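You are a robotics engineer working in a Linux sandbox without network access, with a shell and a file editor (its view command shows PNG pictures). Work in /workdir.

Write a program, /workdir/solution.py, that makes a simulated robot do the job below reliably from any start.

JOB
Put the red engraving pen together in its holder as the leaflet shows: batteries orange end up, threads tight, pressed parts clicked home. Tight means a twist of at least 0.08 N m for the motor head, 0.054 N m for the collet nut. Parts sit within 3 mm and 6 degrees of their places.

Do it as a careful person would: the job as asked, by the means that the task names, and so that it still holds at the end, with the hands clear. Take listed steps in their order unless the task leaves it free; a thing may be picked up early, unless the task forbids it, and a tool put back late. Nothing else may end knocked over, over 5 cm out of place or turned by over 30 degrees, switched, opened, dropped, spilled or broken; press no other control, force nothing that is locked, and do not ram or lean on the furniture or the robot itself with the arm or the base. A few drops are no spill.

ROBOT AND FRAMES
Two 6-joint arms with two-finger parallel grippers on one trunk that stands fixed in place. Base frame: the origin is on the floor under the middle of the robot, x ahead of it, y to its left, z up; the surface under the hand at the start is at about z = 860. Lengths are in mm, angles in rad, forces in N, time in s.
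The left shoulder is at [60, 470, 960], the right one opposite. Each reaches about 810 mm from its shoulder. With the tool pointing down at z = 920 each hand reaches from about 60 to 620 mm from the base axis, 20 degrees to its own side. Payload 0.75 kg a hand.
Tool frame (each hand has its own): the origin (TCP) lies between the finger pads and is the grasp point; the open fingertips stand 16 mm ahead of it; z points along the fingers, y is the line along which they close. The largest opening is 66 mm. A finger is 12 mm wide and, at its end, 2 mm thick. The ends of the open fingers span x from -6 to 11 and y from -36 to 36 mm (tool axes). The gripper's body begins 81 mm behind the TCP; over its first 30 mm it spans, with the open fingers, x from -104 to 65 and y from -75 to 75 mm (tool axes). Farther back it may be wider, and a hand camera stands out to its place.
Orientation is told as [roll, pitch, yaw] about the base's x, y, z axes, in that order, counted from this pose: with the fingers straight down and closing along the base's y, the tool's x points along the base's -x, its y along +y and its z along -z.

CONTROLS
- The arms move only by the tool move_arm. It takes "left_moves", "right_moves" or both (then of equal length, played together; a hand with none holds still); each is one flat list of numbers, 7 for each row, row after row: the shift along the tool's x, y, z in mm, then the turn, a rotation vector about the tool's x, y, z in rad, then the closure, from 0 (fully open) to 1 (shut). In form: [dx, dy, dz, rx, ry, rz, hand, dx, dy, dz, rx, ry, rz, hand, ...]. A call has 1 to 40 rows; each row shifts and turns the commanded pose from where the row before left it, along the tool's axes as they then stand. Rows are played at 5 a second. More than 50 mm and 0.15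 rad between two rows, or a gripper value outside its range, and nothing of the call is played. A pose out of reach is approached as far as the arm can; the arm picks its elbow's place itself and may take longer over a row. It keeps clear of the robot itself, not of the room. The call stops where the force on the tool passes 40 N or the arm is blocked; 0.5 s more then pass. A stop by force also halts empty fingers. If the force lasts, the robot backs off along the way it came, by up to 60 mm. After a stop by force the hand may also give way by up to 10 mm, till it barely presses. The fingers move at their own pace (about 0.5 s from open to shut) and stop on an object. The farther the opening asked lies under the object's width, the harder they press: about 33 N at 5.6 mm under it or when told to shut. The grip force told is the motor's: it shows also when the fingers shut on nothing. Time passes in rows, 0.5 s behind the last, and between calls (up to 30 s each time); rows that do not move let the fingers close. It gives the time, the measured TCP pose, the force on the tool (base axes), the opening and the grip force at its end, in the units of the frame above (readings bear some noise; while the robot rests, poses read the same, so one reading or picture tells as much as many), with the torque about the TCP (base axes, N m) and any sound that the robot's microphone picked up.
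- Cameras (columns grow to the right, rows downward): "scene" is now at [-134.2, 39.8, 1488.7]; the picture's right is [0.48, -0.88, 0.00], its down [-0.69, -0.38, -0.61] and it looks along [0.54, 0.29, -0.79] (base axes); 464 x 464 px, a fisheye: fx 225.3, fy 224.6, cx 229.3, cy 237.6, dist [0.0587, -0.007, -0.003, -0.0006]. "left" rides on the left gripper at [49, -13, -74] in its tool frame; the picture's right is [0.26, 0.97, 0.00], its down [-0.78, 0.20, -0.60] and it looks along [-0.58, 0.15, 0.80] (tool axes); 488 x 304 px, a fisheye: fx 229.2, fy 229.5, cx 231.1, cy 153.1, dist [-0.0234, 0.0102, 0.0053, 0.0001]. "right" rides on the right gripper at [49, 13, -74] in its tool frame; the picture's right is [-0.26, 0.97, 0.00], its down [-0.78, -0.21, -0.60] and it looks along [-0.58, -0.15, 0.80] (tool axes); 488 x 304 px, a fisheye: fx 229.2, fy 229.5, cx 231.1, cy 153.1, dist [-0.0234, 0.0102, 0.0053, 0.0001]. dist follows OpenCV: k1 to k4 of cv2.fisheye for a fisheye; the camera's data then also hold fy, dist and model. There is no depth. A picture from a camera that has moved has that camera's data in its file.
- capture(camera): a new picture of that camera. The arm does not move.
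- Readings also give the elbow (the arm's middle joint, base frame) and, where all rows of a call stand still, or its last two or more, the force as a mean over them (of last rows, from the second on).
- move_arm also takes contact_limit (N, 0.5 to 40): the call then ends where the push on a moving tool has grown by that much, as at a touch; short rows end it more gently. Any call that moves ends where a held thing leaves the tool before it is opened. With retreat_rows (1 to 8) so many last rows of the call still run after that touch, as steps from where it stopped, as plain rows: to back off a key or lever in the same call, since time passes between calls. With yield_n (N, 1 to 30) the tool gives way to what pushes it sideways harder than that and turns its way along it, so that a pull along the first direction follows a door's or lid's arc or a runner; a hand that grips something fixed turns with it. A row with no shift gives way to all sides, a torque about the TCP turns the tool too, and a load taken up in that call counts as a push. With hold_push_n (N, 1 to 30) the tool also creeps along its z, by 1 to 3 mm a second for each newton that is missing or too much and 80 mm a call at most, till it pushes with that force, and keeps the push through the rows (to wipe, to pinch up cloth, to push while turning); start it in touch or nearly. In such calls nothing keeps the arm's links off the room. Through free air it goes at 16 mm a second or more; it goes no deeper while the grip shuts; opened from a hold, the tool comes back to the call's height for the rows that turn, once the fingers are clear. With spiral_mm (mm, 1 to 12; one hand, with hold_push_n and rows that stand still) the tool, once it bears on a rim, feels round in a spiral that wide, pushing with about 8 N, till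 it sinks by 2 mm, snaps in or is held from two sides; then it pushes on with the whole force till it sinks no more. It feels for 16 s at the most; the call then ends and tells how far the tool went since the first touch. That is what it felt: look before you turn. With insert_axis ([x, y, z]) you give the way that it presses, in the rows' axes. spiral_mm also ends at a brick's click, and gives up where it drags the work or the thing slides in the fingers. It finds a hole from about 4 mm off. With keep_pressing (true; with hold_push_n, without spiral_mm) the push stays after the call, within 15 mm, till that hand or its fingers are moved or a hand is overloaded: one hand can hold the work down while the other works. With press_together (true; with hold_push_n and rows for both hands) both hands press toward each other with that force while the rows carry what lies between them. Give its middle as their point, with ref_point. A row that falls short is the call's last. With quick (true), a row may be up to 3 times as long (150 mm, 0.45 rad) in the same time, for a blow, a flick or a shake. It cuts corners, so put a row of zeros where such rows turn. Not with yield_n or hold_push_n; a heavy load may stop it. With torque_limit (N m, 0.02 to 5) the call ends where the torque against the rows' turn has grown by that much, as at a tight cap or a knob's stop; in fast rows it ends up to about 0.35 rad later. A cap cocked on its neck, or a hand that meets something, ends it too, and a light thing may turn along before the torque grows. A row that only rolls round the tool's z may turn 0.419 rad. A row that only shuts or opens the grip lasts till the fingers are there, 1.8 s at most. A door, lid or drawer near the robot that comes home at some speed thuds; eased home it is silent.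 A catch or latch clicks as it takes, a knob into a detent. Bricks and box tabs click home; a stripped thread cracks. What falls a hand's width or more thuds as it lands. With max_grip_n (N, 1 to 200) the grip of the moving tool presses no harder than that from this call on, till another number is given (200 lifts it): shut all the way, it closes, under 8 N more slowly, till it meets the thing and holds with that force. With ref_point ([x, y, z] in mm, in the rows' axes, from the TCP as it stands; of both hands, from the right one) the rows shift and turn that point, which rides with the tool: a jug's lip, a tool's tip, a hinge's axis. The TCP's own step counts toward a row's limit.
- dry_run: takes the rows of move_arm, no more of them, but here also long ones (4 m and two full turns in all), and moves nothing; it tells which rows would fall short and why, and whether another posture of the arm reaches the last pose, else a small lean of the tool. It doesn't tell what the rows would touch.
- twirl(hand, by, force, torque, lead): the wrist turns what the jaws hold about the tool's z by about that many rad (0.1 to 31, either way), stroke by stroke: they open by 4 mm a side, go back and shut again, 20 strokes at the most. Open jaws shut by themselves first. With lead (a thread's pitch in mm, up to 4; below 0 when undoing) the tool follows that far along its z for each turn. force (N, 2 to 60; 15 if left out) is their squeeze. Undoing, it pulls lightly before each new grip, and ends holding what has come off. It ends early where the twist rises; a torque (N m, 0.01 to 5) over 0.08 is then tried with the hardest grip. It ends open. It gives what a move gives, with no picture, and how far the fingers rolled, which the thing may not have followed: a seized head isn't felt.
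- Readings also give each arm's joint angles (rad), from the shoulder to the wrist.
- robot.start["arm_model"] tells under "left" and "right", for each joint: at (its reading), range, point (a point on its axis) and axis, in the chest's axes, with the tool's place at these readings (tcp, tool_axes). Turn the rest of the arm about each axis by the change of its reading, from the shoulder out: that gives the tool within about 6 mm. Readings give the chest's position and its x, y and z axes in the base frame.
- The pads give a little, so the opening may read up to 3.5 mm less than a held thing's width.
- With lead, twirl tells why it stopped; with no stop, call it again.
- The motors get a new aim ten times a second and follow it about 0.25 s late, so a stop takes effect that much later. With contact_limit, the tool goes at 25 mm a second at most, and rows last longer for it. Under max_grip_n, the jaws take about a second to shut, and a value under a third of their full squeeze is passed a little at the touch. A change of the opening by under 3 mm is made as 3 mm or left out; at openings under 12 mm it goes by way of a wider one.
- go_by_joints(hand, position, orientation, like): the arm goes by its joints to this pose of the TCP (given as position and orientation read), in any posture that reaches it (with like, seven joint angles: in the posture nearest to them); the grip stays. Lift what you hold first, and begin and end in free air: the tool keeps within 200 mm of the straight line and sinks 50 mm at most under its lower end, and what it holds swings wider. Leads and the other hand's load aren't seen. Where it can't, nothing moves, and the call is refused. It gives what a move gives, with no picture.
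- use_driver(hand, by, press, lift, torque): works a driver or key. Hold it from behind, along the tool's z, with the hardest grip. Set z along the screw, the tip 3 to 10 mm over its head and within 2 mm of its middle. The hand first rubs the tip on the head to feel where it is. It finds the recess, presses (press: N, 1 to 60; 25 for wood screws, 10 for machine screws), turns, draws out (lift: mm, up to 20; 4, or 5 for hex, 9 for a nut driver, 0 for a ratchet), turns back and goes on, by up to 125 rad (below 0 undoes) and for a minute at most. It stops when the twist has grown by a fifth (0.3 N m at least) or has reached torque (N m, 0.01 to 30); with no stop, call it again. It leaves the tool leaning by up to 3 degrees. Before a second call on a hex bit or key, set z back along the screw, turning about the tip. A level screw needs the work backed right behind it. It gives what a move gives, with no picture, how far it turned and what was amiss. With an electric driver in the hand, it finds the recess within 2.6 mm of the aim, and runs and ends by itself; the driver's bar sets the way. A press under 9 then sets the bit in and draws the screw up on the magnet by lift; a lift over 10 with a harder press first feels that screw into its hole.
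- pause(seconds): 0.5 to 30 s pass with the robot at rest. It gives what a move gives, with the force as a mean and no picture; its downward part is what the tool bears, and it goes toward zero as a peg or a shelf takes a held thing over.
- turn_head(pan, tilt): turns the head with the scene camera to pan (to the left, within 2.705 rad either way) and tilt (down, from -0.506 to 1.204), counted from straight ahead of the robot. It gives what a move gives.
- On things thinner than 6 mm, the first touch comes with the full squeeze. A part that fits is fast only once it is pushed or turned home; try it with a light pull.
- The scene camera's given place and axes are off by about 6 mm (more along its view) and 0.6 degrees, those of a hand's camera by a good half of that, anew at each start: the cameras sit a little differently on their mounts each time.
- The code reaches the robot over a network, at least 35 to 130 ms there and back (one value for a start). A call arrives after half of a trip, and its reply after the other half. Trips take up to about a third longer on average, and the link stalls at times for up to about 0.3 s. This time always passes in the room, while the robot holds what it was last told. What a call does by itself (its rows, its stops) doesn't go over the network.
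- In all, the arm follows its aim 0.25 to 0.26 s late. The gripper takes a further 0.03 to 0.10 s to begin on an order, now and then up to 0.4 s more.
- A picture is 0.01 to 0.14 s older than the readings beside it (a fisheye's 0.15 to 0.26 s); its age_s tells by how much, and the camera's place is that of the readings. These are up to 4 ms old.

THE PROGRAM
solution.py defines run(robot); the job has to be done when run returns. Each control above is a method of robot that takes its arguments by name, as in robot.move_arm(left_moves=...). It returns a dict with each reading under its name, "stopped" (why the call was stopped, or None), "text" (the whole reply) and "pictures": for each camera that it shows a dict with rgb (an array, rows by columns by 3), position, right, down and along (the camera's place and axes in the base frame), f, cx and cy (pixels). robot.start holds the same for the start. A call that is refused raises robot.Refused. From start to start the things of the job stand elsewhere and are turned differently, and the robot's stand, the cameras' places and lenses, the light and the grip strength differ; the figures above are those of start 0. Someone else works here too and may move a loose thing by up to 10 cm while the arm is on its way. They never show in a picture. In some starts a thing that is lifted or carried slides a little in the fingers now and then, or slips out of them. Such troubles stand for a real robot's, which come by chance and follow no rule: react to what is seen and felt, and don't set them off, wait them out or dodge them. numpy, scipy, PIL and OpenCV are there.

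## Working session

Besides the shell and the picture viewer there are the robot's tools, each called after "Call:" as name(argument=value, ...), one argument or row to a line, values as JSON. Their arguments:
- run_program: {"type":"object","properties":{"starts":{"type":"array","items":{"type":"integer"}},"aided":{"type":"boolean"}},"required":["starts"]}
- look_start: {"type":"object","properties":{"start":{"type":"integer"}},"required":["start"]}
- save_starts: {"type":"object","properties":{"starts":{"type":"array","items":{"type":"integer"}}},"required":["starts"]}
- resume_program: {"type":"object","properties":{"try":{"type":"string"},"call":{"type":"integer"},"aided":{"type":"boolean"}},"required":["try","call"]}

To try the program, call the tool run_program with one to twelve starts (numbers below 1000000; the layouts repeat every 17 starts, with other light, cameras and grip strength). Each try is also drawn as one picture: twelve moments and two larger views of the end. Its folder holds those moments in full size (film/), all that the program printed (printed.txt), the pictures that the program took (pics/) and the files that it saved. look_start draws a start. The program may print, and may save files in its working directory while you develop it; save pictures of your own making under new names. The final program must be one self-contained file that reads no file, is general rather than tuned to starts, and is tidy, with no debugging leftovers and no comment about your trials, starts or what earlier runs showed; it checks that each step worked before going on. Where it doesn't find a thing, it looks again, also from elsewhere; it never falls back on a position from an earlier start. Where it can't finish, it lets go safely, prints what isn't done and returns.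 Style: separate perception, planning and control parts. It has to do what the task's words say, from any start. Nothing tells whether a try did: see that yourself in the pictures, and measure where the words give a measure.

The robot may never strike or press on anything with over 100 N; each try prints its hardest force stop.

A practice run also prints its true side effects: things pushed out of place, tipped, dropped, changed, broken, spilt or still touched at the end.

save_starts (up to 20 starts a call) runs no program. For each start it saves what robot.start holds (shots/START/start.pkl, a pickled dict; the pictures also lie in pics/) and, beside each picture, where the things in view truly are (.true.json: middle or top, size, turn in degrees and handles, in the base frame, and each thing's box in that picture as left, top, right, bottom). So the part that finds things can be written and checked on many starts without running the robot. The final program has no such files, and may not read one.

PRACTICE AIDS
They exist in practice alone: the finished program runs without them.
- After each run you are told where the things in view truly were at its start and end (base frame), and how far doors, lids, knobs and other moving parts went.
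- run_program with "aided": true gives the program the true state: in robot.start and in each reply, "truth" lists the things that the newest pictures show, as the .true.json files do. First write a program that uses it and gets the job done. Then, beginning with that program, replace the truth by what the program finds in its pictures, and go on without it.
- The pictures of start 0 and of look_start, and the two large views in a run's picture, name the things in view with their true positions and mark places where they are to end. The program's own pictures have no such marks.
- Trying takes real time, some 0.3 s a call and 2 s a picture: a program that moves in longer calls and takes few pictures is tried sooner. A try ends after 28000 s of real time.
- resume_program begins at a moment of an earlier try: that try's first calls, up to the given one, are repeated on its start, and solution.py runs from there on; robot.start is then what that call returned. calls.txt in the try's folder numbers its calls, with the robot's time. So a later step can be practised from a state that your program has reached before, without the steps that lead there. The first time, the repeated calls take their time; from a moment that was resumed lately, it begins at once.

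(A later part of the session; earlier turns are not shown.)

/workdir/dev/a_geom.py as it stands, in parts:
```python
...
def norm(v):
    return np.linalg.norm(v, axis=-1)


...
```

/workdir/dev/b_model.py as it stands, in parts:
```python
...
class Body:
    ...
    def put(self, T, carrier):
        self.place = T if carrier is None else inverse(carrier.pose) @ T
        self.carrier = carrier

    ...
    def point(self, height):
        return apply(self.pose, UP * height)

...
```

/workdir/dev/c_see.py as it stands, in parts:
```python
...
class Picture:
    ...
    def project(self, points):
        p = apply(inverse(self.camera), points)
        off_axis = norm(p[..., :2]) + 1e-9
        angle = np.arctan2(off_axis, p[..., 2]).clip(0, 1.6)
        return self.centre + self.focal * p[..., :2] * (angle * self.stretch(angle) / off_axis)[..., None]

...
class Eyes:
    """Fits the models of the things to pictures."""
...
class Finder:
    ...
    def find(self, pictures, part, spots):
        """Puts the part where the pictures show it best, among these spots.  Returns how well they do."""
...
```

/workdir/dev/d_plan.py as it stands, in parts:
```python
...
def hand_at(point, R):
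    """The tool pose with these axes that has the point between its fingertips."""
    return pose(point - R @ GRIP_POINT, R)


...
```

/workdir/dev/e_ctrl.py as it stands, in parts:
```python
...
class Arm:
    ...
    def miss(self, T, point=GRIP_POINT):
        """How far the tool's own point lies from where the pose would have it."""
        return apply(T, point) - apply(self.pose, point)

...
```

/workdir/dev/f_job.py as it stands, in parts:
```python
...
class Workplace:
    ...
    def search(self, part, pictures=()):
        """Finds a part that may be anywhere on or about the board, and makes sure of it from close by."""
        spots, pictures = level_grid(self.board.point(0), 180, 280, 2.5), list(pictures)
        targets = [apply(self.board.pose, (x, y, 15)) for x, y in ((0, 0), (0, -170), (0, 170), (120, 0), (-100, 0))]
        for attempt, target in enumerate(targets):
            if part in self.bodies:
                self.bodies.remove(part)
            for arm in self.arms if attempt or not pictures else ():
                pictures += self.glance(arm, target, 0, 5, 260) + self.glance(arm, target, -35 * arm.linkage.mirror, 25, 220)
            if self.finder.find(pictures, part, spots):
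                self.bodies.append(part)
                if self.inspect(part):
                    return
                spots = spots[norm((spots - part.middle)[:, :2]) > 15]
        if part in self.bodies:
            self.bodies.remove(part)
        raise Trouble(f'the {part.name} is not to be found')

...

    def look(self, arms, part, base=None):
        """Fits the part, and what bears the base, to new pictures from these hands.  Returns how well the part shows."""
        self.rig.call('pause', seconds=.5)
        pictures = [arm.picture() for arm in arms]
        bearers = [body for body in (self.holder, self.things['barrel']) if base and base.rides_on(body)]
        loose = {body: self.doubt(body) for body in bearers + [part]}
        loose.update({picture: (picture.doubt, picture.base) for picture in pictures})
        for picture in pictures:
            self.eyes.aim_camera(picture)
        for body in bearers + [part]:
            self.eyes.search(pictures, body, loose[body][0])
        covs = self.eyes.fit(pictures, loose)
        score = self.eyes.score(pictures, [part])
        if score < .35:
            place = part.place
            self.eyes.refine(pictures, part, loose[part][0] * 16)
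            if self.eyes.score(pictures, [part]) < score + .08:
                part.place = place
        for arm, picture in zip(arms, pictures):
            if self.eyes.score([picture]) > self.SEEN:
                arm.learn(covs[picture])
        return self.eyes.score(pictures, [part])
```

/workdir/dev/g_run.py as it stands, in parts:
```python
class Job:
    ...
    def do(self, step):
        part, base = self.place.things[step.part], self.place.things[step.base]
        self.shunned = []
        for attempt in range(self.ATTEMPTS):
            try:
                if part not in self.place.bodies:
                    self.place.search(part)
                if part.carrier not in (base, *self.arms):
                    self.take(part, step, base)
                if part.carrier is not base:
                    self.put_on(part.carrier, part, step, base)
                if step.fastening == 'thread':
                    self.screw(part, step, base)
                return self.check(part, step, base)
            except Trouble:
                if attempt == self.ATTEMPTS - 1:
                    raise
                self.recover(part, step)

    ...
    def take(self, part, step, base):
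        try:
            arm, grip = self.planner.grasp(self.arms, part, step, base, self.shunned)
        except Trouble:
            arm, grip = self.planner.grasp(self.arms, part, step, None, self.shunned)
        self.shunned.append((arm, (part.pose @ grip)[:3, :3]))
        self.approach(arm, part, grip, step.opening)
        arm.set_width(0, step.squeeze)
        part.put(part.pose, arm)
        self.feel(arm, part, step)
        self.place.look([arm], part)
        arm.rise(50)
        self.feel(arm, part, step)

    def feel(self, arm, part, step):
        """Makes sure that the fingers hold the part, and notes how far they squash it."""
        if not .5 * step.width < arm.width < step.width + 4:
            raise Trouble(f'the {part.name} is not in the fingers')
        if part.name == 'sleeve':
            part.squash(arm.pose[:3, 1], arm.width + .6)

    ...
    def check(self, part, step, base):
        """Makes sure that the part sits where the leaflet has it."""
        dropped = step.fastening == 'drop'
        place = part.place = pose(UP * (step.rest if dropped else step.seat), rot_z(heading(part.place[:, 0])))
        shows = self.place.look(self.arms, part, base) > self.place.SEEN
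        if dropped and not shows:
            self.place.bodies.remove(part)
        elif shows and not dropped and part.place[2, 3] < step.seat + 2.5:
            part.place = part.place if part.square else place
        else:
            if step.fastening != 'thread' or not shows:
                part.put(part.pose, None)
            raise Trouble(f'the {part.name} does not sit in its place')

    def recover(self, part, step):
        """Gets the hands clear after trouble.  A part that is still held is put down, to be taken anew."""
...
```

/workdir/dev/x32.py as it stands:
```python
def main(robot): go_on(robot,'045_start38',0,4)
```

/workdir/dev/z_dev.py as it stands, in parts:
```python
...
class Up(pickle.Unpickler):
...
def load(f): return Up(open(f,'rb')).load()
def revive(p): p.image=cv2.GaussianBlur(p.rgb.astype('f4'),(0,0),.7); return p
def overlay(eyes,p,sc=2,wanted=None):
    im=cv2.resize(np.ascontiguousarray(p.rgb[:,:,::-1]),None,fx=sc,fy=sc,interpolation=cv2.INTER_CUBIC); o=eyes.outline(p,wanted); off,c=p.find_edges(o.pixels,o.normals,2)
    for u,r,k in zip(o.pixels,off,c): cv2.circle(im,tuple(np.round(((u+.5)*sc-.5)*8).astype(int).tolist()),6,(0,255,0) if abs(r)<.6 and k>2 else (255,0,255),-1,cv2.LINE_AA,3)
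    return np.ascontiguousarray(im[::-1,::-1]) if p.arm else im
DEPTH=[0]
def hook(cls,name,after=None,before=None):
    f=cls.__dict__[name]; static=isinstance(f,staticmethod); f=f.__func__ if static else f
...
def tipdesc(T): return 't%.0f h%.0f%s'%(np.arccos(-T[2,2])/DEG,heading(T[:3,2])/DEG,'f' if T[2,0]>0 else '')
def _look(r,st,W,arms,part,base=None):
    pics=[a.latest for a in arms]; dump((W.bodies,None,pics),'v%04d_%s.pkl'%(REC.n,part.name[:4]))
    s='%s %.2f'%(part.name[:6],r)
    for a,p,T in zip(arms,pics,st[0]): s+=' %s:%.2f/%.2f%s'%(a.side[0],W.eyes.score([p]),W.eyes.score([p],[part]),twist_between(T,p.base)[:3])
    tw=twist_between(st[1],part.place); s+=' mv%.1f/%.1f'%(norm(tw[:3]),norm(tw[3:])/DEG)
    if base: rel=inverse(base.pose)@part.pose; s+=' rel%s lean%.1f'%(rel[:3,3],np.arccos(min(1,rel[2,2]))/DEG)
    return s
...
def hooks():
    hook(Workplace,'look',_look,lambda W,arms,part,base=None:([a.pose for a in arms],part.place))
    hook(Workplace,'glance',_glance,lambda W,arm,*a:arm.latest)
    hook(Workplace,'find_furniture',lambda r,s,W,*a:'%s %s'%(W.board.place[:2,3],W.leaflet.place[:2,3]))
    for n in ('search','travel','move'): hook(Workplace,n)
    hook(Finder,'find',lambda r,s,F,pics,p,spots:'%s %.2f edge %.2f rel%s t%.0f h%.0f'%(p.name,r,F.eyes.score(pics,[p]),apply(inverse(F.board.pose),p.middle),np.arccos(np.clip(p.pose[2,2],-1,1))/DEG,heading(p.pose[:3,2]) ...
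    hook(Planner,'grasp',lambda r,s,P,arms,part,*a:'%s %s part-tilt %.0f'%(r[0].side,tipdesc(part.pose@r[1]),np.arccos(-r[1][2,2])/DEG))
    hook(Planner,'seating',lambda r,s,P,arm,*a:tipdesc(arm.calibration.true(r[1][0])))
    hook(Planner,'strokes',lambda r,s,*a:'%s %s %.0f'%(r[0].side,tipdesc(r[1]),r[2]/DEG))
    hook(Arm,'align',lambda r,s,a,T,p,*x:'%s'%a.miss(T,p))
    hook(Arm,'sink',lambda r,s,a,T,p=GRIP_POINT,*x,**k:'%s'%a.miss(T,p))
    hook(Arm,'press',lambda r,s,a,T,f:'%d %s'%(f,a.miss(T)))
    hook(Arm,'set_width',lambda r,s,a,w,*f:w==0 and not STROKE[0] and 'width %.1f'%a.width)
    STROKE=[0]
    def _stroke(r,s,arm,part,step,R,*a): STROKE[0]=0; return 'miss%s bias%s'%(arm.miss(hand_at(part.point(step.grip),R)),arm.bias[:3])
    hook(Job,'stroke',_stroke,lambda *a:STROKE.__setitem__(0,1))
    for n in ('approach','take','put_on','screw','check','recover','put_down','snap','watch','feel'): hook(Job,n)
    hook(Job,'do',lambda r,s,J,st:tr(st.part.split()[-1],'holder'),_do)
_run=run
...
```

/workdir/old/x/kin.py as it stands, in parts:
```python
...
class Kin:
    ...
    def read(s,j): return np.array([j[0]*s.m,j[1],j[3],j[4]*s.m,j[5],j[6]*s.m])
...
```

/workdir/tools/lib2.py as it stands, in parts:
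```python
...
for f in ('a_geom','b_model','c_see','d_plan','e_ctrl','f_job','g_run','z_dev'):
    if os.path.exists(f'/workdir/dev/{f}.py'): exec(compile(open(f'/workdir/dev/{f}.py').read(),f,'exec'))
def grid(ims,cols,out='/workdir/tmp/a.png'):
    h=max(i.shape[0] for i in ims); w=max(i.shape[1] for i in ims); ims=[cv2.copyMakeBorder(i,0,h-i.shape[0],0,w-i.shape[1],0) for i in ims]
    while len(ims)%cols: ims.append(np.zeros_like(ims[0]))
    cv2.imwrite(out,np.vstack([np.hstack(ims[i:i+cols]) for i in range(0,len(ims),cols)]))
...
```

```bash
cd /workdir && python - <<'EOF'
import re
def sub(f,a,b):
    s=open(f).read(); assert s.count(a)==1,(f,a,s.count(a)); open(f,'w').write(s.replace(a,b))
sub('dev/f_job.py','''            if self.finder.find(pictures, part, spots):
''','''            if self.finder.find(pictures, part, spots) > .1:
''')
sub('dev/f_job.py','''    def look(self, arms, part, base=None):
        """Fits the part, and what bears the base, to new pictures from these hands.  Returns how well the part shows."""
''','''    def look(self, arms, part, base=None, widely=True):
        """Fits the part, and what bears the base, to new pictures from these hands.  Returns how well the part shows."""
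''')
sub('dev/f_job.py','''        if score < .35:
            place''','''        if widely and score < .35:
            place''')
sub('dev/g_run.py','''        shows = self.place.look(self.arms, part, base) > self.place.SEEN
        if dropped and not shows:
''','''        shows = self.place.look(self.arms, part, base, not dropped) > (.42 if dropped else self.place.SEEN)
        if dropped and not shows:
''')
sub('dev/g_run.py','''            try:
                if part not in self.place.bodies:
                    self.place.search(part)
                if''','''            if part not in self.place.bodies:
                self.place.search(part)
            try:
                if''')
sub('dev/g_run.py','''        part.put(part.pose, arm)
        self.feel(arm, part, step)
''','''        part.put(part.pose, arm)
        self.feel(arm, part, step)
''')
sub('dev/g_run.py','''                part.put(part.pose, None)
                part.shapes = part.whole
''','''                part.put(part.pose, None)
                part.shapes = part.whole
                self.place.bodies.remove(part)
''')
sub('dev/z_dev.py','''def _look(r,st,W,arms,part,base=None):''','''def _look(r,st,W,arms,part,base=None,*x):''')
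sub('dev/z_dev.py','''lambda W,arms,part,base=None:(''','''lambda W,arms,part,*x:(''')
sub('dev/z_dev.py','''    for n in ('approach','take','put_on','screw','check','recover','put_down','snap','watch','feel'): hook(Job,n)
''','''    for n in ('approach','take','put_on','screw','check','put_down','snap','watch','feel'): hook(Job,n)
    def _rec(*a):
        LIMIT[0]-=1
        if LIMIT[0]<0: raise RuntimeError('too many troubles')
    hook(Job,'recover',None,_rec)
''')
sub('dev/z_dev.py','''DEPTH=[0]
''','''LIMIT=[1]
''')
EOF
echo "def main(robot): go_on(robot,'046_start38',1,6)" > dev/x32.py; ./mk x32
```

```text
(no output)
```

Call:
resume_program(
  try="046_start38",
  call=79,
  aided=true,
)

```text
start 38: the program ran to its end; ended at 708 s after 354 calls; force stops 0; side effects: none; picture: runs/047_start38/film.png
truly, at the start (base frame, mm): battery barrel middle [383.0, 34.0, 917.0], turned -90.0 degrees; battery middle [383.0, 89.0, 891.0], turned -90.0 degrees; battery middle [328.0, 89.0, 891.0], turned -90.0 degrees; rubber grip sleeve middle [454.0, -198.0, 874.0], turned 161.0 degrees; motor head middle [380.0, -152.0, 902.0], turned -90.0 degrees; nose ring middle [275.0, -5.0, 873.0], turned -90.0 degrees; yellow-banded burr middle [295.0, -152.0, 893.0], turned -90.0 degrees; collet nut middle [271.0, 52.0, 877.0], turned -90.0 degrees; clear guard cap middle [205.0, -236.0, 869.0], turned 58.0 degrees; pen parts board middle [335.0, -60.0, 872.0], turned -90.0 degrees; assembly holder middle [355.0, -60.0, 890.0], turned -90.0 degrees; polishing cloth middle [335.0, 246.0, 861.0], its own corners [[236.0, 353.0, 861.0], [225.0, 159.0, 861.0], [422.0, 146.0, 862.0], [433.0, 340.0, 862.0]], 100% lying open; heart stencil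 middle [530.0, -235.0, 860.0], turned -94.0 degrees; engraving pen leaflet middle [335.0, -470.0, 993.0], turned -93.0 degrees; diamond stencil middle [535.0, -100.0, 860.0], turned -88.0 degrees; star stencil middle [535.0, -370.0, 860.0], turned -87.0 degrees
truly, at the end (base frame, mm): battery barrel middle [356.0, -60.0, 929.0], turned -96.0 degrees; rubber grip sleeve middle [356.0, -60.0, 997.0], turned -129.0 degrees; motor head middle [356.0, -60.0, 1000.0], turned -57.0 degrees; nose ring middle [356.0, -60.0, 1016.0], turned -93.0 degrees; yellow-banded burr middle [295.0, -152.0, 893.0], turned -90.0 degrees; collet nut middle [271.0, 52.0, 877.0], turned -90.0 degrees; clear guard cap middle [205.0, -236.0, 869.0], turned 58.0 degrees; assembly holder middle [355.0, -60.0, 890.0], turned -95.0 degrees; pen parts board middle [335.0, -60.0, 872.0], turned -90.0 degrees; leaf stencil middle [530.0, 35.0, 860.0], turned -92.0 degrees; diamond stencil middle [535.0, -100.0, 860.0], turned -88.0 degrees; polishing cloth middle [335.0, 246.0, 861.0], its own corners [[236.0, 353.0, 861.0], [225.0, 159.0, 861.0], [422.0, 146.0, 862.0], [433.0, 340.0, 862.0]], 100% lying open; top left drawer unit drawer middle [453.0, 35.0, 744.0], slid to 0.0 (shut 0.0, open 475.0); heart stencil middle [530.0, -235.0, 860.0], turned -94.0 degrees; silver polish tin lid middle [505.0, 250.0, 879.0], turned -90.0 degrees; silver polish tin middle [505.0, 250.0, 870.0], turned -90.0 degrees
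truly, parts that move: top left drawer unit drawer slides from 0 (shut) to 475 (open) mm: 0 at the start, 0 to 0 on the way, 0 at the end; second left drawer unit drawer slides from 0 (shut) to 475 (open) mm: 0 at the start, 0 to 0 on the way, 0 at the end
```

```bash
cd /workdir && ./pr 47 170 | grep -v '^ *$' | sed -n '12,200p' | head -120
```

```text
107-109 sink [-0.1 0.3 -0.6]
109-119 sink [-0.6 -0.4 -1.9]
123-126 look first 0.15 l:0.37/0.21[-0.8 -0.2 1.2] r:0.50/0.10[0.6 0.7 0.4] mv6.8/0.4 rel[-0.1 -0.1 62.2] lean0.4
 TRUE battery b [355.0, -60.0] y-91 t0 z[881.0, 977.0]; battery [328.0, 89.0] y-90 t0 z[869.0, 913.0]; assembly [355.0, -60.0] y-90 t0 z[869.0, 911.0];
== STEP 2 second battery call 126 t=207 real 71
126-126 grasp right t45 h50 part-tilt 45
130-132 look second 0.70 r:0.64/0.70[0.3 0.1 0.2] mv0.2/0.1
133-135 align [0.2 -0. 0. ]
135-137 sink [0.5 0.2 -0.5]
137-138 set_width width 9.1
138-140 look second 0.66 r:0.58/0.66[0.2 0.6 0. ] mv0.7/0.9
141-141 seating t44 h50
143-146 look second 0.63 l:0.40/0.54[-0.9 -0.7 1.7] r:0.58/0.71[1.4 0.6 -0.2] mv0.6/0.4 rel[0.8 2.9 119.5] lean0.7
147-150 look second 0.59 l:0.39/0.45[-0.5 -0.4 1.4] r:0.60/0.73[0.7 0.7 -0.9] mv0.2/0.3 rel[0.3 0.1 106.1] lean0.4
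150-154 align [0.6 -0.4 1. ]
154-157 sink [0.5 -0.6 0.3]
157-164 sink [1.3 -0.7 -0.6]
168-171 look second 0.21 l:0.37/0.24[-0.6 -0.4 1.2] r:0.51/0.17[0.4 1.2 -0. ] mv8.8/0.6 rel[-0.1 -0. 60.2] lean0.6
 TRUE battery b [355.0, -60.0] y-90 t0 z[881.0, 977.0]; battery [355.0, -60.0] y-89 t0 z[929.0, 974.0]; assembly [355.0, -60.0] y-90 t0 z[869.0, 911.0];
== STEP 3 motor head call 171 t=266 real 129
171-171 grasp right t45 h10 part-tilt 45
175-177 look motor 0.67 r:0.66/0.67[1.6 -0.8 -0.8] mv0.7/0.6
178-180 align [0.8 0.3 0.2]
180-181 sink [0.7 -0.5 0.1]
181-182 set_width width 17.5
182-184 look motor 0.63 r:0.62/0.63[0.3 -0.3 -0.2] mv0.6/1.1
185-185 seating t44 h50
188-191 look motor 0.63 l:0.42/0.56[-0.8 -0.2 1.1] r:0.61/0.67[0.6 0.8 1.1] mv0.4/1.3 rel[-2.6 0. 124.3] lean1.0
192-195 look motor 0.55 l:0.41/0.42[-0.7 -0.3 1.3] r:0.62/0.66[0.3 0.6 -0.7] mv0.3/0.2 rel[-1.1 1.2 104.2] lean0.3
195-198 align [0.5 0.1 0.1]
198-201 sink [-0.2 0.1 -0.1]
201-205 sink [-1.6 -0.6 -1. ]
209-209 strokes right t45 h73 100
213-215 look motor 0.62 r:0.62/0.62[0.5 0.3 -1.2] mv0.3/0.3 rel[-0. 0. 91.4] lean0.3
216-217 align [0.5 -0.2 -0.5]
217-219 sink [0.8 -0.4 0.6]
219-223 stroke miss[1.1 -0.7 -1.6] bias[0.6 -0.5 -0.4]
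223-227 stroke miss[0.1 1.3 -1.4] bias[0.6 -0.3 -0.8]
227-229 look motor 0.60 r:0.63/0.60[0.9 1.5 -0. ] mv0.9/0.2 rel[-0. 0. 90.5] lean0.5
229-233 stroke miss[-0.1 0.5 -1.1] bias[0.6 -0.4 -1.1]
233-237 stroke miss[0.5 0.6 -2.1] bias[0.6 -0.4 -1.6]
237-241 stroke miss[-0.2 0.8 -1.2] bias[0.6 -0.6 -1.9]
241-243 look motor 0.58 r:0.62/0.58[0.9 1.1 -0. ] mv1.4/0.1 rel[0. -0. 89.1] lean0.1
243-247 stroke miss[-0.2 1.1 -1.1] bias[0.3 -0.4 -2.2]
247-251 stroke miss[-0.4 0.7 0.1] bias[0.2 -0.5 -2.1]
251-255 stroke miss[-0.1 0.8 -0.2] bias[0.3 -0.4 -2.2]
255-257 look motor 0.58 r:0.62/0.58[0.8 1.3 0. ] mv1.1/0.2 rel[-0. -0. 88.] lean0.2
257-261 stroke miss[0.2 0.9 0.5] bias[0.5 -0.4 -2.1]
261-265 stroke miss[0.5 -0.1 0.9] bias[0.7 -0.7 -1.8]
265-267 look motor 0.59 r:0.63/0.59[0.6 1. 0.4] mv0.9/0.2 rel[0. -0.1 87.1] lean0.2
267-271 stroke miss[-0.6 1.2 -0.1] bias[0.6 -0.8 -1.9]
271-273 look motor 0.58 r:0.61/0.58[0.5 1.3 0.1] mv0.5/0.2 rel[-0. -0. 86.6] lean0.2
273-277 stroke miss[-0.4 1.2 -0.5] bias[0.7 -0.9 -2. ]
277-279 look motor 0.59 r:0.62/0.59[0.9 1.5 -0.1] mv0.1/0.2 rel[-0. -0. 86.7] lean0.2
279-283 stroke miss[-0. 0.9 -0.7] bias[0.7 -0.9 -2.1]
283-285 look motor 0.58 r:0.62/0.58[0.6 1.1 0.1] mv0.2/0.1 rel[-0. -0. 86.5] lean0.1
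285-289 stroke miss[0.2 1.2 -0.4] bias[0.8 -0.9 -2.2]
289-291 look motor 0.59 r:0.61/0.59[0.8 1.1 0.4] mv0.2/0.1 rel[-0. -0.1 86.7] lean0.1
291-295 stroke miss[-0.3 0.8 -0.5] bias[0.9 -1.2 -2.4]
295-297 look motor 0.60 r:0.63/0.60[0.7 1.2 0.3] mv0.1/0.1 rel[-0. -0. 86.6] lean0.1
297-301 stroke miss[-1.3 1.6 -0.6] bias[0.7 -1.1 -2.5]
301-303 look motor 0.58 r:0.62/0.58[0.8 1.1 0.3] mv0.1/0.2 rel[0. -0. 86.6] lean0.2
303-307 stroke miss[0.4 0.6 -0.4] bias[0.9 -1.2 -2.6]
307-309 look motor 0.59 r:0.62/0.59[1. 1.1 0.1] mv0.0/0.3 rel[0. -0. 86.5] lean0.3
309-313 stroke miss[-0.8 3.3 -0.7] bias[0.6 -0.5 -2.8]
313-315 look motor 0.57 r:0.61/0.57[0.9 1.2 0. ] mv0.1/0.1 rel[0. -0.1 86.4] lean0.1
315-319 stroke miss[-0.2 0.8 -0.6] bias[0.7 -0.7 -2.9]
319-321 look motor 0.60 r:0.62/0.60[0.8 1.1 -0.1] mv0.2/0.2 rel[0. -0. 86.6] lean0.2
321-325 stroke miss[-1.9 2.5 -0.8] bias[-0.2 -0.2 -3.1]
325-327 look motor 0.57 r:0.62/0.57[0.6 1.1 0.1] mv0.1/0.1 rel[-0. -0. 86.5] lean0.1
327-331 stroke miss[-0.3 0.4 0.4] bias[-0.2 -0.5 -3. ]
333-336 look motor 0.61 l:0.55/0.00[-0.7 -2.1 0.7] r:0.62/0.61[1.1 0.8 0.9] mv0.7/0.3 rel[-0. 0. 86.7] lean0.3
 TRUE motor hea [356.0, -60.0] y-59 t0 z[967.0, 1033.0]; assembly [355.0, -60.0] y-95 t0 z[869.0, 911.0];
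== STEP 4 sleeve call 336 t=577 real 449
336-336 grasp right t45 h-30 part-tilt 45
340-342 look sleeve 0.64 r:0.61/0.64[0.3 -0.1 0. ] mv0.1/0.1
343-346 align [-0.1 -0.3 0.1]
346-348 sink [-0.1 -0.8 1.2]
348-349 set_width width 21.6
349-351 look sleeve 0.49 r:0.51/0.49[-0.3 -0.1 0.1] mv1.9/5.4
352-352 seating t51 h37
355-358 look sleeve 0.55 l:0.51/0.49[-0.6 -0.5 1.6] r:0.59/0.59[0.8 0. 1. ] mv1.6/3.9 rel[1.6 0.4 85.3] lean3.2
359-362 look sleeve 0.52 l:0.50/0.41[-0.6 -0.4 1.3] r:0.64/0.60[0.2 0.2 -1.1] mv0.5/0.7 rel[-1.3 0.7 47.4] lean0.4
362-364 align [0.3 0.3 1.2]
364-367 sink [0.2 0.5 0.6]
367-374 sink [0.4 -0.3 -0.6]
378-381 look sleeve 0.57 l:0.48/0.43[-1.2 -0.2 1.1] r:0.65/0.66[1.7 0. 0.2] mv0.2/0.1 rel[0. -0.1 16.2] lean0.1
 TRUE rubber gr [356.0, -60.0] y-130 t0 z[983.0, 1011.0]; assembly [355.0, -60.0] y-95 t0 z[869.0, 911.0];
== STEP 5 nose ring call 381 t=641 real 523
381-381 grasp right t25 h60 part-tilt 25
386-388 look nose r 0.70 r:0.64/0.70[-0.8 0.4 -0.4] mv0.1/0.1
389-389 align [0.3 -0.1 -0.1]
389-391 sink [0. -0.6 1.2]
391-392 set_width width 23.8
392-394 look nose r 0.62 r:0.60/0.62[0.5 0.8 -0.2] mv1.2/0.3
395-395 seating t25 h56
398-401 look nose r 0.59 l:0.48/0.48[-0.5 -0.1 0.9] r:0.60/0.64[1. 0.6 -0. ] mv0.4/0.8 rel[2.6 0.4 86.8] lean1.3
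402-405 look nose r 0.54 l:0.45/0.37[-1. -0.3 1.1] r:0.59/0.64[0.8 0.7 -0. ] mv0.1/0.3 rel[1.1 0.7 74.1] lean0.4
405-409 align [-0.1 0.3 -0.5]
409-413 sink [-0.1 0.4 -0.6]
413-423 sink [-0.2 -0.1 -1.1]
423-424 press 6 [-0.1 -0.1 -1.9]
424-425 press 12 [-0.5 0.1 -1.7]
 ![426 move_arm] heard: snap
425-426 press 17 [-0. 0. -0.5]
430-433 look nose r 0.54 l:0.46/0.40[-0.7 -0. 1.1] r:0.59/0.60[0.6 0.4 -0. ] mv0.5/0.0 rel[-0.1 -0. 44.5] lean0.0
 TRUE nose ring [356.0, -60.0] y-93 t0 z[1011.0, 1020.0]; assembly [355.0, -60.0] y-95 t0 z[869.0, 911.0];
== STEP 6 burr call 433 t=708 real 598
END calls 433 t=708 real 598
```

```bash
cd /workdir && cat > tools/ty.py <<'EOF'
import sys,pickle,glob
run=sys.argv[1]; names=sys.argv[2].split(','); a,b=(int(x) for x in sys.argv[3:5]) if len(sys.argv)>3 else (0,9999)
d=glob.glob('/workdir/runs/%03d_%s'%(int(run.split('_')[0]),'start'+run.split('_')[1] if '_' in run else '*'))[0]
last=None
for n,name,kw,r in pickle.load(open(d+'/log.pkl','rb')):
    if a<=n<=b and name=='capture' and r.get('truth'):
        s=' '.join('%s %s y%s t%s z%s;'%(t['name'][:6],t['centre'][:2],t['yaw'],t['tilt'],t['foot_top_z'][0]) for t in r['truth'] if any(k in t['name'] for k in names))
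        if s!=last: print(n,s.replace('.0',''))
        last=s
EOF
python tools/ty.py 47 motor,holder,barrel 200 340; python - <<'EOF'
import pickle
L=pickle.load(open('/workdir/runs/047_start38/log.pkl','rb'))
for n,name,kw,r in L:
    if 219<n<332 and name=='move_arm' and kw.get('max_grip_n') not in (None,200.): print(n,kw['max_grip_n'],r['right_grip_force'],r['right_grip_width'],end=' | ')
EOF
```

```text
215 batter [355, -60] y-90 t0 z881; motor  [355, -60] y-51 t0 z972; assemb [355, -60] y-90 t0 z869;
229 batter [355, -60] y-92 t0 z881; motor  [355, -60] y108 t0 z971; assemb [355, -60] y-90 t0 z869;
243 batter [355, -60] y-92 t0 z881; motor  [355, -60] y171 t0 z970; assemb [355, -60] y-90 t0 z869;
257 batter [355, -60] y-93 t0 z881; motor  [355, -60] y-127 t0 z968; assemb [355, -60] y-90 t0 z869;
267 batter [355, -60] y-92 t0 z881; motor  [355, -60] y32 t0 z967; assemb [355, -60] y-90 t0 z869;
273 batter [355, -60] y-93 t0 z881; motor  [355, -60] y-54 t0 z967; assemb [355, -60] y-90 t0 z869;
285 batter [355, -60] y-95 t0 z881; motor  [355, -60] y-55 t0 z967; assemb [355, -60] y-91 t0 z869;
291 batter [356, -60] y-95 t0 z881; motor  [356, -60] y-56 t0 z967; assemb [356, -60] y-91 t0 z869;
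297 batter [356, -60] y-95 t0 z881; motor  [356, -60] y-56 t0 z967; assemb [356, -60] y-92 t0 z869;
315 batter [356, -61] y-96 t0 z881; motor  [356, -61] y-57 t0 z967; assemb [356, -61] y-93 t0 z869;
335 batter [355, -60] y-98 t0 z881; motor  [356, -60] y-59 t0 z967; assemb [355, -60] y-95 t0 z869;
220 19 16.4 17.8 | 224 19 19.3 18.0 | 230 19 19.4 17.5 | 234 19 18.9 18.0 | 238 19 18.8 17.5 | 244 19 19.5 18.0 | 248 19 19.2 17.8 | 252 19 18.7 18.0 | 258 19 19.0 17.8 | 262 19 19.1 18.0 | 268 19 19.2 17.8 | 274 19 19.0 17.8 | 280 19 18.9 17.8 | 286 19 19.3 17.8 | 292 19 19.5 17.8 | 298 19 19.2 17.8 | 304 19 18.8 17.8 | 310 19 19.1 17.5 | 316 19 18.9 17.8 | 322 19 19.1 17.5 | 328 30 32.7 17.5 | 
```

```bash
cd /workdir && cat > tools/sub.py <<'EOF'
def sub(f,a,b):
    f='/workdir/dev/'+{'a':'a_geom','b':'b_model','c':'c_see','d':'d_plan','e':'e_ctrl','f':'f_job','g':'g_run','z':'z_dev'}[f]+'.py'
    s=open(f).read(); assert s.count(a)==1,(f,a,s.count(a)); open(f,'w').write(s.replace(a,b))
EOF
PYTHONPATH=tools python - <<'EOF'
from sub import sub
sub('d',"'thread', 96, 96, 91, 86, .4","'thread', 96, 96, 91.4, 86.4, .4")
sub('g',"seated += stroke >= needed - 2 and part.place[2, 3] < step.seat + .5","seated += stroke >= needed - 1 and part.place[2, 3] < step.seat + .8")
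sub('g',"if stroke % 3 == 1 or stroke >= needed - 3:","if stroke % 3 == 1 or stroke >= needed - 1:")
sub('z',"def _stroke(r,s,arm,part,step,R,*a): STROKE[0]=0; return 'miss%s bias%s'%(arm.miss(hand_at(part.point(step.grip),R)),arm.bias[:3])","def _stroke(r,s,arm,part,step,R,*a): STROKE[0]=0; m=arm.miss(hand_at(part.point(step.grip),R)); return norm(m)>2.2 and 'miss%s bias%s'%(m,arm.bias[:3])")
EOF
echo "def main(robot): J=resume(robot,'047_start38',6); J.place.things['motor head'].place[2,3]=86.4; [J.do(s) for s in STEPS[6:8]]; _do(J,STEPS[8])" > dev/x32.py; ./mk x32
```

```text
(no output)
```

Call:
resume_program(
  try="047_start38",
  call=433,
  aided=true,
)

```text
start 38: the program ran to its end; ended at 1122 s after 228 calls; force stops 0; side effects: ek nut is still touched; picture: runs/048_start38/film.png
truly, at the start (base frame, mm): battery barrel middle [383.0, 34.0, 917.0], turned -90.0 degrees; battery middle [383.0, 89.0, 891.0], turned -90.0 degrees; battery middle [328.0, 89.0, 891.0], turned -90.0 degrees; rubber grip sleeve middle [454.0, -198.0, 874.0], turned 161.0 degrees; motor head middle [380.0, -152.0, 902.0], turned -90.0 degrees; nose ring middle [275.0, -5.0, 873.0], turned -90.0 degrees; yellow-banded burr middle [295.0, -152.0, 893.0], turned -90.0 degrees; collet nut middle [271.0, 52.0, 877.0], turned -90.0 degrees; clear guard cap middle [205.0, -236.0, 869.0], turned 58.0 degrees; pen parts board middle [335.0, -60.0, 872.0], turned -90.0 degrees; assembly holder middle [355.0, -60.0, 890.0], turned -90.0 degrees; polishing cloth middle [335.0, 246.0, 861.0], its own corners [[236.0, 353.0, 861.0], [225.0, 159.0, 861.0], [422.0, 146.0, 862.0], [433.0, 340.0, 862.0]], 100% lying open; heart stencil middle [530.0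, -235.0, 860.0], turned -94.0 degrees; engraving pen leaflet middle [335.0, -470.0, 993.0], turned -93.0 degrees; diamond stencil middle [535.0, -100.0, 860.0], turned -88.0 degrees; star stencil middle [535.0, -370.0, 860.0], turned -87.0 degrees
truly, at the end (base frame, mm): battery barrel middle [357.0, -61.0, 929.0], turned -95.0 degrees; rubber grip sleeve middle [360.0, -63.0, 997.0], turned -125.0 degrees; motor head middle [360.0, -62.0, 1000.0], turned -56.0 degrees; nose ring middle [360.0, -63.0, 1016.0], turned -92.0 degrees; yellow-banded burr middle [361.0, -63.0, 1043.0], turned -45.0 degrees; collet nut middle [361.0, -63.0, 1029.0], turned -96.0 degrees; clear guard cap middle [205.0, -236.0, 869.0], turned 58.0 degrees; assembly holder middle [356.0, -60.0, 890.0], turned -95.0 degrees; pen parts board middle [335.0, -60.0, 872.0], turned -90.0 degrees; polishing cloth middle [335.0, 246.0, 861.0], its own corners [[236.0, 353.0, 861.0], [225.0, 159.0, 861.0], [422.0, 146.0, 862.0], [433.0, 340.0, 862.0]], 100% lying open; diamond stencil middle [535.0, -100.0, 860.0], turned -88.0 degrees; leaf stencil middle [530.0, 35.0, 860.0], turned -92.0 degrees; heart stencil middle [530.0, -235.0, 860.0], turned -94.0 degrees; top left drawer unit drawer middle [453.0, 35.0, 744.0], slid to 0.0 (shut 0.0, open 475.0); silver polish tin lid middle [505.0, 250.0, 879.0], turned -90.0 degrees; air plant middle [691.0, -101.0, 1011.0], turned -90.0 degrees
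truly, parts that move: top left drawer unit drawer slides from 0 (shut) to 475 (open) mm: 0 at the start, 0 to 0 on the way, 0 at the end; second left drawer unit drawer slides from 0 (shut) to 475 (open) mm: 0 at the start, 0 to 0 on the way, 0 at the end
```

```bash
cd /workdir && ./pr 48 170 | grep -v '^ *$' | head -70; python tools/ty.py 48 nut,holder,motor 400 999
```

```text
== STEP 6 burr call 433 t=708 real 0
433-433 grasp right t45 h0 part-tilt 45
437-439 look burr 0.48 r:0.53/0.48[0.5 -1.1 0. ] mv0.9/0.6
440-440 align [0.3 0.2 0.3]
440-442 sink [0.3 0.6 -0.1]
442-443 set_width width 1.0
443-445 look burr 0.44 r:0.50/0.44[0.5 0.2 0. ] mv0.7/0.6
446-446 seating t45 h56
449-452 look burr 0.41 l:0.48/0.52[-0.7 -0.1 2.6] r:0.42/0.29[0. 0.3 0.4] mv1.1/1.4 rel[-2.6 -0.4 99.6] lean1.0
453-456 look burr 0.38 l:0.46/0.32[-1.4 -0.7 1.6] r:0.52/0.43[1. 0.7 -0.5] mv1.7/5.2 rel[0.8 1.9 74.9] lean5.2
456-458 align [-0.1 0.2 -0.2]
458-461 sink [-0.4 -0.2 0.3]
461-469 sink [-1.2 -0.9 -1.9]
473-476 look burr 0.37 l:0.46/0.24[-0.8 -0.7 1. ] r:0.49/0.48[1.1 1.3 -0. ] mv1.0/0.7 rel[-0. -0.1 57. ] lean0.7
 TRUE yellow-ba [356.0, -60.0] y-31 t0 z[1023.0, 1061.0]; assembly [355.0, -60.0] y-95 t0 z[869.0, 911.0];
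== STEP 7 collet nut call 476 t=760 real 70
476-476 grasp right t35 h60 part-tilt 35
482-484 look collet 0.66 r:0.63/0.66[-0.8 0.2 -0.3] mv0.2/0.1
485-487 align [-0.6 0.1 -0.2]
487-489 sink [-0.4 0.7 -0.2]
489-490 set_width width 12.5
490-492 look collet 0.38 r:0.55/0.38[0.7 0.6 0.2] mv1.0/0.3
493-493 seating t35 h57
496-499 look collet 0.41 l:0.47/0.32[-1.8 -1.6 0.1] r:0.47/0.48[1.2 1. -0.2] mv0.8/0.6 rel[2.8 0.5 115.7] lean0.4
500-503 look collet 0.38 l:0.46/0.22[-0.6 -0.5 1.1] r:0.52/0.53[0.6 1.1 -0.7] mv0.2/1.1 rel[1. 1.2 100.6] lean1.2
503-506 align [0.3 -0.2 -2.2]
506-508 sink [1.1 0.3 0.5]
508-525 sink [-0.1 -0.6 -0.8]
529-529 strokes right t45 h83 100
533-535 look collet 0.58 r:0.56/0.58[0.4 1.3 -0.9] mv0.8/0.1 rel[0. -0. 55.5] lean0.1
536-537 align [0.2 0.6 -0.5]
537-539 sink [0.3 0.6 -0.1]
547-549 look collet 0.52 r:0.57/0.52[1. 0.6 0.2] mv0.5/0.1 rel[-0. 0. 55.1] lean0.1
561-563 look collet 0.50 r:0.56/0.50[0.8 1.1 0.1] mv0.5/0.1 rel[-0. 0. 54.6] lean0.1
575-577 look collet 0.48 r:0.55/0.48[0.9 1.3 0.4] mv0.7/0.1 rel[0.1 0. 54. ] lean0.1
589-591 look collet 0.51 r:0.56/0.51[0.6 1.1 0.1] mv0.5/0.2 rel[0. 0. 53.4] lean0.2
595-597 look collet 0.48 r:0.54/0.48[0.7 1.4 0.1] mv0.1/0.1 rel[0. 0. 53.3] lean0.1
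601-603 look collet 0.48 r:0.56/0.48[0.7 1. 0.3] mv0.1/0.2 rel[0. 0. 53.3] lean0.2
 ![605 move_arm] stopped in row 17 (right hand): the held thing left the tool; the commanded pose is now the measured one
 TROUBLE 605 stroke the right arm stopped short: stopped in row 17 (right hand): the held thing left the tool; the commanded pose is now the measured one
609-609 strokes right t45 h83 100
612-614 look collet 0.54 r:0.54/0.54[0.5 1.2 -0.4] mv0.1/0.1 rel[-0.1 0. 53.2] lean0.1
615-615 align [0.7 0. 0.9]
615-617 sink [-0. 0.4 0. ]
625-627 look collet 0.50 r:0.53/0.50[1. 0.8 0.3] mv0.1/0.1 rel[-0.1 0. 53.3] lean0.2
639-641 look collet 0.49 r:0.56/0.49[0.9 1.4 0.1] mv0.1/0.1 rel[-0. -0. 53.4] lean0.1
641-645 stroke miss[-1. 0.7 -1.9] bias[0.1 0. -1.9]
653-655 look collet 0.52 r:0.56/0.52[1. 1.4 0.2] mv0.1/0.2 rel[-0.1 0. 53.3] lean0.2
 ![661 move_arm] stopped in row 17 (right hand): the held thing left the tool; the commanded pose is now the measured one
 TROUBLE 661 stroke the right arm stopped short: stopped in row 17 (right hand): the held thing left the tool; the commanded pose is now the measured one
Traceback (most recent call last):
 File "solution.py", line 1685, in do
 self.screw(part, step, base)
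 ~~~~~~~~~~^^^^^^^^^^^^^^^^^^
 File "solution.py", line 1918, in g
 try: r=f(*a,**k)
 ~^^^^^^^^
 File "solution.py", line 1805, in screw
 self.stroke(arm, part, step, R, sweep, squeeze)
 ~~~~~~~~~~~^^^^^^^^^^^^^^^^^^^^^^^^^^^^^^^^^^^^
 File "solution.py", line 1918, in g
 try: r=f(*a,**k)
 ~^^^^^^^^
 File "solution.py", line 1824, in stroke
 miss = arm.orbit(shifted(T, -.8 * UP), centre, 0, -sweep)
 File "solution.py", line 1435, in orbit
 self.follow(poses, 1)
 ~~~~~~~~~~~^^^^^^^^^^
 File "solution.py", line 1419, in follow
 self.play([self.leading(q, way) for q, way in zip(path, [ways[0], *ways])], still)
439 motor  [356, -60] y-57 t0 z967; assemb [355, -60] y-95 t0 z869;
452 motor  [356, -60] y-57 t0 z967; collet [271, 52] y-90 t0 z869; assemb [355, -60] y-95 t0 z869;
475 motor  [356, -60] y-56 t0 z967; collet [271, 52] y-90 t0 z869; assemb [355, -60] y-95 t0 z869;
492 motor  [356, -60] y-56 t0 z967; collet [272, 52] y-91 t0 z869; assemb [355, -60] y-95 t0 z869;
498 motor  [356, -60] y-56 t0 z967; collet [360, -59] y-95 t1 z1082; assemb [355, -60] y-95 t0 z869;
502 motor  [356, -60] y-56 t0 z967; collet [357, -58] y-95 t1 z1068; assemb [355, -60] y-95 t0 z869;
535 motor  [356, -60] y-57 t0 z967; collet [356, -60] y-97 t0 z1023; assemb [355, -60] y-95 t0 z869;
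549 motor  [356, -60] y-58 t0 z967; collet [356, -60] y62 t0 z1023; assemb [355, -60] y-95 t0 z869;
563 motor  [355, -60] y-59 t0 z967; collet [355, -60] y139 t0 z1022; assemb [355, -60] y-95 t0 z869;
577 motor  [355, -60] y-58 t0 z967; collet [355, -60] y-131 t0 z1021; assemb [355, -60] y-95 t0 z869;
591 motor  [355, -60] y-59 t0 z967; collet [355, -60] y-41 t0 z1021; assemb [355, -60] y-95 t0 z869;
597 motor  [355, -60] y-59 t0 z967; collet [355, -60] y-99 t0 z1021; assemb [355, -60] y-95 t0 z869;
614 motor  [355, -60] y-56 t0 z967; collet [355, -60] y-96 t0 z1021; assemb [355, -60] y-95 t0 z869;
627 motor  [356, -60] y-59 t0 z967; collet [356, -60] y-99 t0 z1021; assemb [356, -60] y-95 t0 z869;
641 motor  [356, -60] y-59 t0 z967; collet [356, -60] y-100 t0 z1021; assemb [356, -60] y-95 t0 z869;
655 motor  [356, -60] y-59 t0 z967; collet [356, -60] y-99 t0 z1021; assemb [356, -60] y-95 t0 z869;
```

```bash
cd /workdir && python - <<'EOF'
import pickle
L=pickle.load(open('/workdir/runs/048_start38/log.pkl','rb'))
D={n:(name,kw,r) for n,name,kw,r in L}
for n,name,kw,r in L:
    if 535<n and name=='move_arm' and kw.get('max_grip_n') not in (None,200.):
        r2=D[n+1][2]; print(n,r['right_grip_force'],r['right_grip_width'],'->',r2['right_grip_force'],r2['right_grip_width'],r2['right_torque'],r2['right_contact_force'],r2['stopped'] and 'STOP')
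EOF
```

```text
540 12.9 13.2 -> 13.3 13.2 [0.12, -0.1, 0.18] [-1.1, -6.6, 0.0] None
544 13.7 13.2 -> 13.6 13.0 [0.1, -0.12, 0.15] [-2.2, -7.6, -0.3] None
550 11.6 12.5 -> 15.8 12.5 [0.16, -0.11, 0.18] [-1.5, -6.2, 0.8] None
554 13.9 13.0 -> 12.9 12.5 [0.15, -0.15, 0.14] [-3.0, -8.0, 0.6] None
558 14.2 13.0 -> 16.0 12.5 [0.12, -0.15, 0.13] [-1.4, -7.3, -0.5] None
564 12.9 13.0 -> 15.1 12.5 [0.16, -0.12, 0.14] [-2.2, -6.9, -0.1] None
568 13.4 13.2 -> 15.7 12.5 [0.2, -0.16, 0.13] [-2.6, -6.1, 0.2] None
572 14.2 13.0 -> 16.0 12.5 [0.2, -0.11, 0.17] [-2.3, -6.8, -0.3] None
578 14.1 13.0 -> 13.2 12.5 [0.19, -0.13, 0.14] [-1.4, -6.4, -0.7] None
582 14.4 13.0 -> 12.3 12.5 [0.12, -0.13, 0.13] [-1.3, -6.3, 1.2] None
586 15.0 13.0 -> 13.3 12.5 [0.14, -0.11, 0.14] [-2.6, -6.0, 1.2] None
592 14.0 13.0 -> 14.6 13.2 [0.17, -0.13, 0.16] [-2.1, -6.5, 0.2] None
598 14.2 13.2 -> 16.3 13.2 [0.13, -0.1, 0.16] [-1.6, -6.7, 0.2] None
604 13.3 13.2 -> 25.4 0.0 [0.16, 0.02, 0.11] [-0.3, -1.3, -1.1] STOP
618 13.4 13.2 -> 14.8 13.0 [0.13, -0.13, 0.19] [-3.0, -7.6, 0.4] None
622 14.4 13.2 -> 14.0 13.2 [0.13, -0.13, 0.17] [-1.4, -7.4, -1.1] None
628 14.2 13.2 -> 16.3 13.2 [0.17, -0.12, 0.19] [-1.7, -6.9, -0.4] None
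632 12.8 13.2 -> 15.6 13.2 [0.09, -0.09, 0.12] [-1.7, -6.2, 0.2] None
636 13.7 13.2 -> 16.3 13.2 [0.14, -0.12, 0.2] [-2.8, -7.5, 0.4] None
642 14.6 13.2 -> 14.3 13.2 [0.11, -0.14, 0.19] [-2.8, -5.7, 0.2] None
646 14.0 13.2 -> 16.1 13.2 [0.13, -0.11, 0.2] [-2.6, -6.4, 1.2] None
650 12.4 13.2 -> 15.6 13.2 [0.12, -0.13, 0.21] [-1.6, -6.1, -0.3] None
656 13.6 13.2 -> 16.4 13.2 [0.09, -0.13, 0.16] [-2.9, -6.9, -0.3] None
660 13.8 13.2 -> 25.9 0.0 [0.18, 0.02, 0.08] [-0.4, -0.8, -0.8] STOP
```

```bash
cd /workdir && cat > tools/vv.py <<'EOF'
"""vv.py RUN CALL[,CALL..] [half-size px] [scale] : crops about the named part, plain and with overlay"""
exec(open('/workdir/tools/lib2.py').read())
run=sys.argv[1]; d=glob.glob('/workdir/runs/%03d_%s'%(int(run.split('_')[0]),'start'+run.split('_')[1] if '_' in run else '*'))[0]
half=int(sys.argv[3]) if len(sys.argv)>3 else 60; sc=int(sys.argv[4]) if len(sys.argv)>4 else 3; ims=[]
for c in sys.argv[2].split(','):
    f=glob.glob(d+'/v%04d_*.pkl'%int(c))[-1]; b,a,P=load(f); E=Eyes(b); key=f.split('_')[-1][:-4]
    if len(sys.argv)>5: key=sys.argv[5]
    part=[x for x in b if x.name.startswith(key)]
    for p in P:
        revive(p); o=overlay(E,p,sc)[::-1,::-1]; raw=cv2.resize(np.ascontiguousarray(p.rgb[:,:,::-1]),None,fx=sc,fy=sc,interpolation=cv2.INTER_CUBIC)
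        u=p.project(part[0].middle) if part else p.centre
        for im in (raw,o):
            M=np.float32([[1,0,half*sc-u[0]*sc],[0,1,half*sc-u[1]*sc]]); ims.append(cv2.warpAffine(np.ascontiguousarray(im),M,(2*half*sc,2*half*sc))[::-1,::-1])
grid(ims,min(len(ims),4))
EOF
python tools/vv.py 48 452,456 55 3
```

```text
(no output)
```

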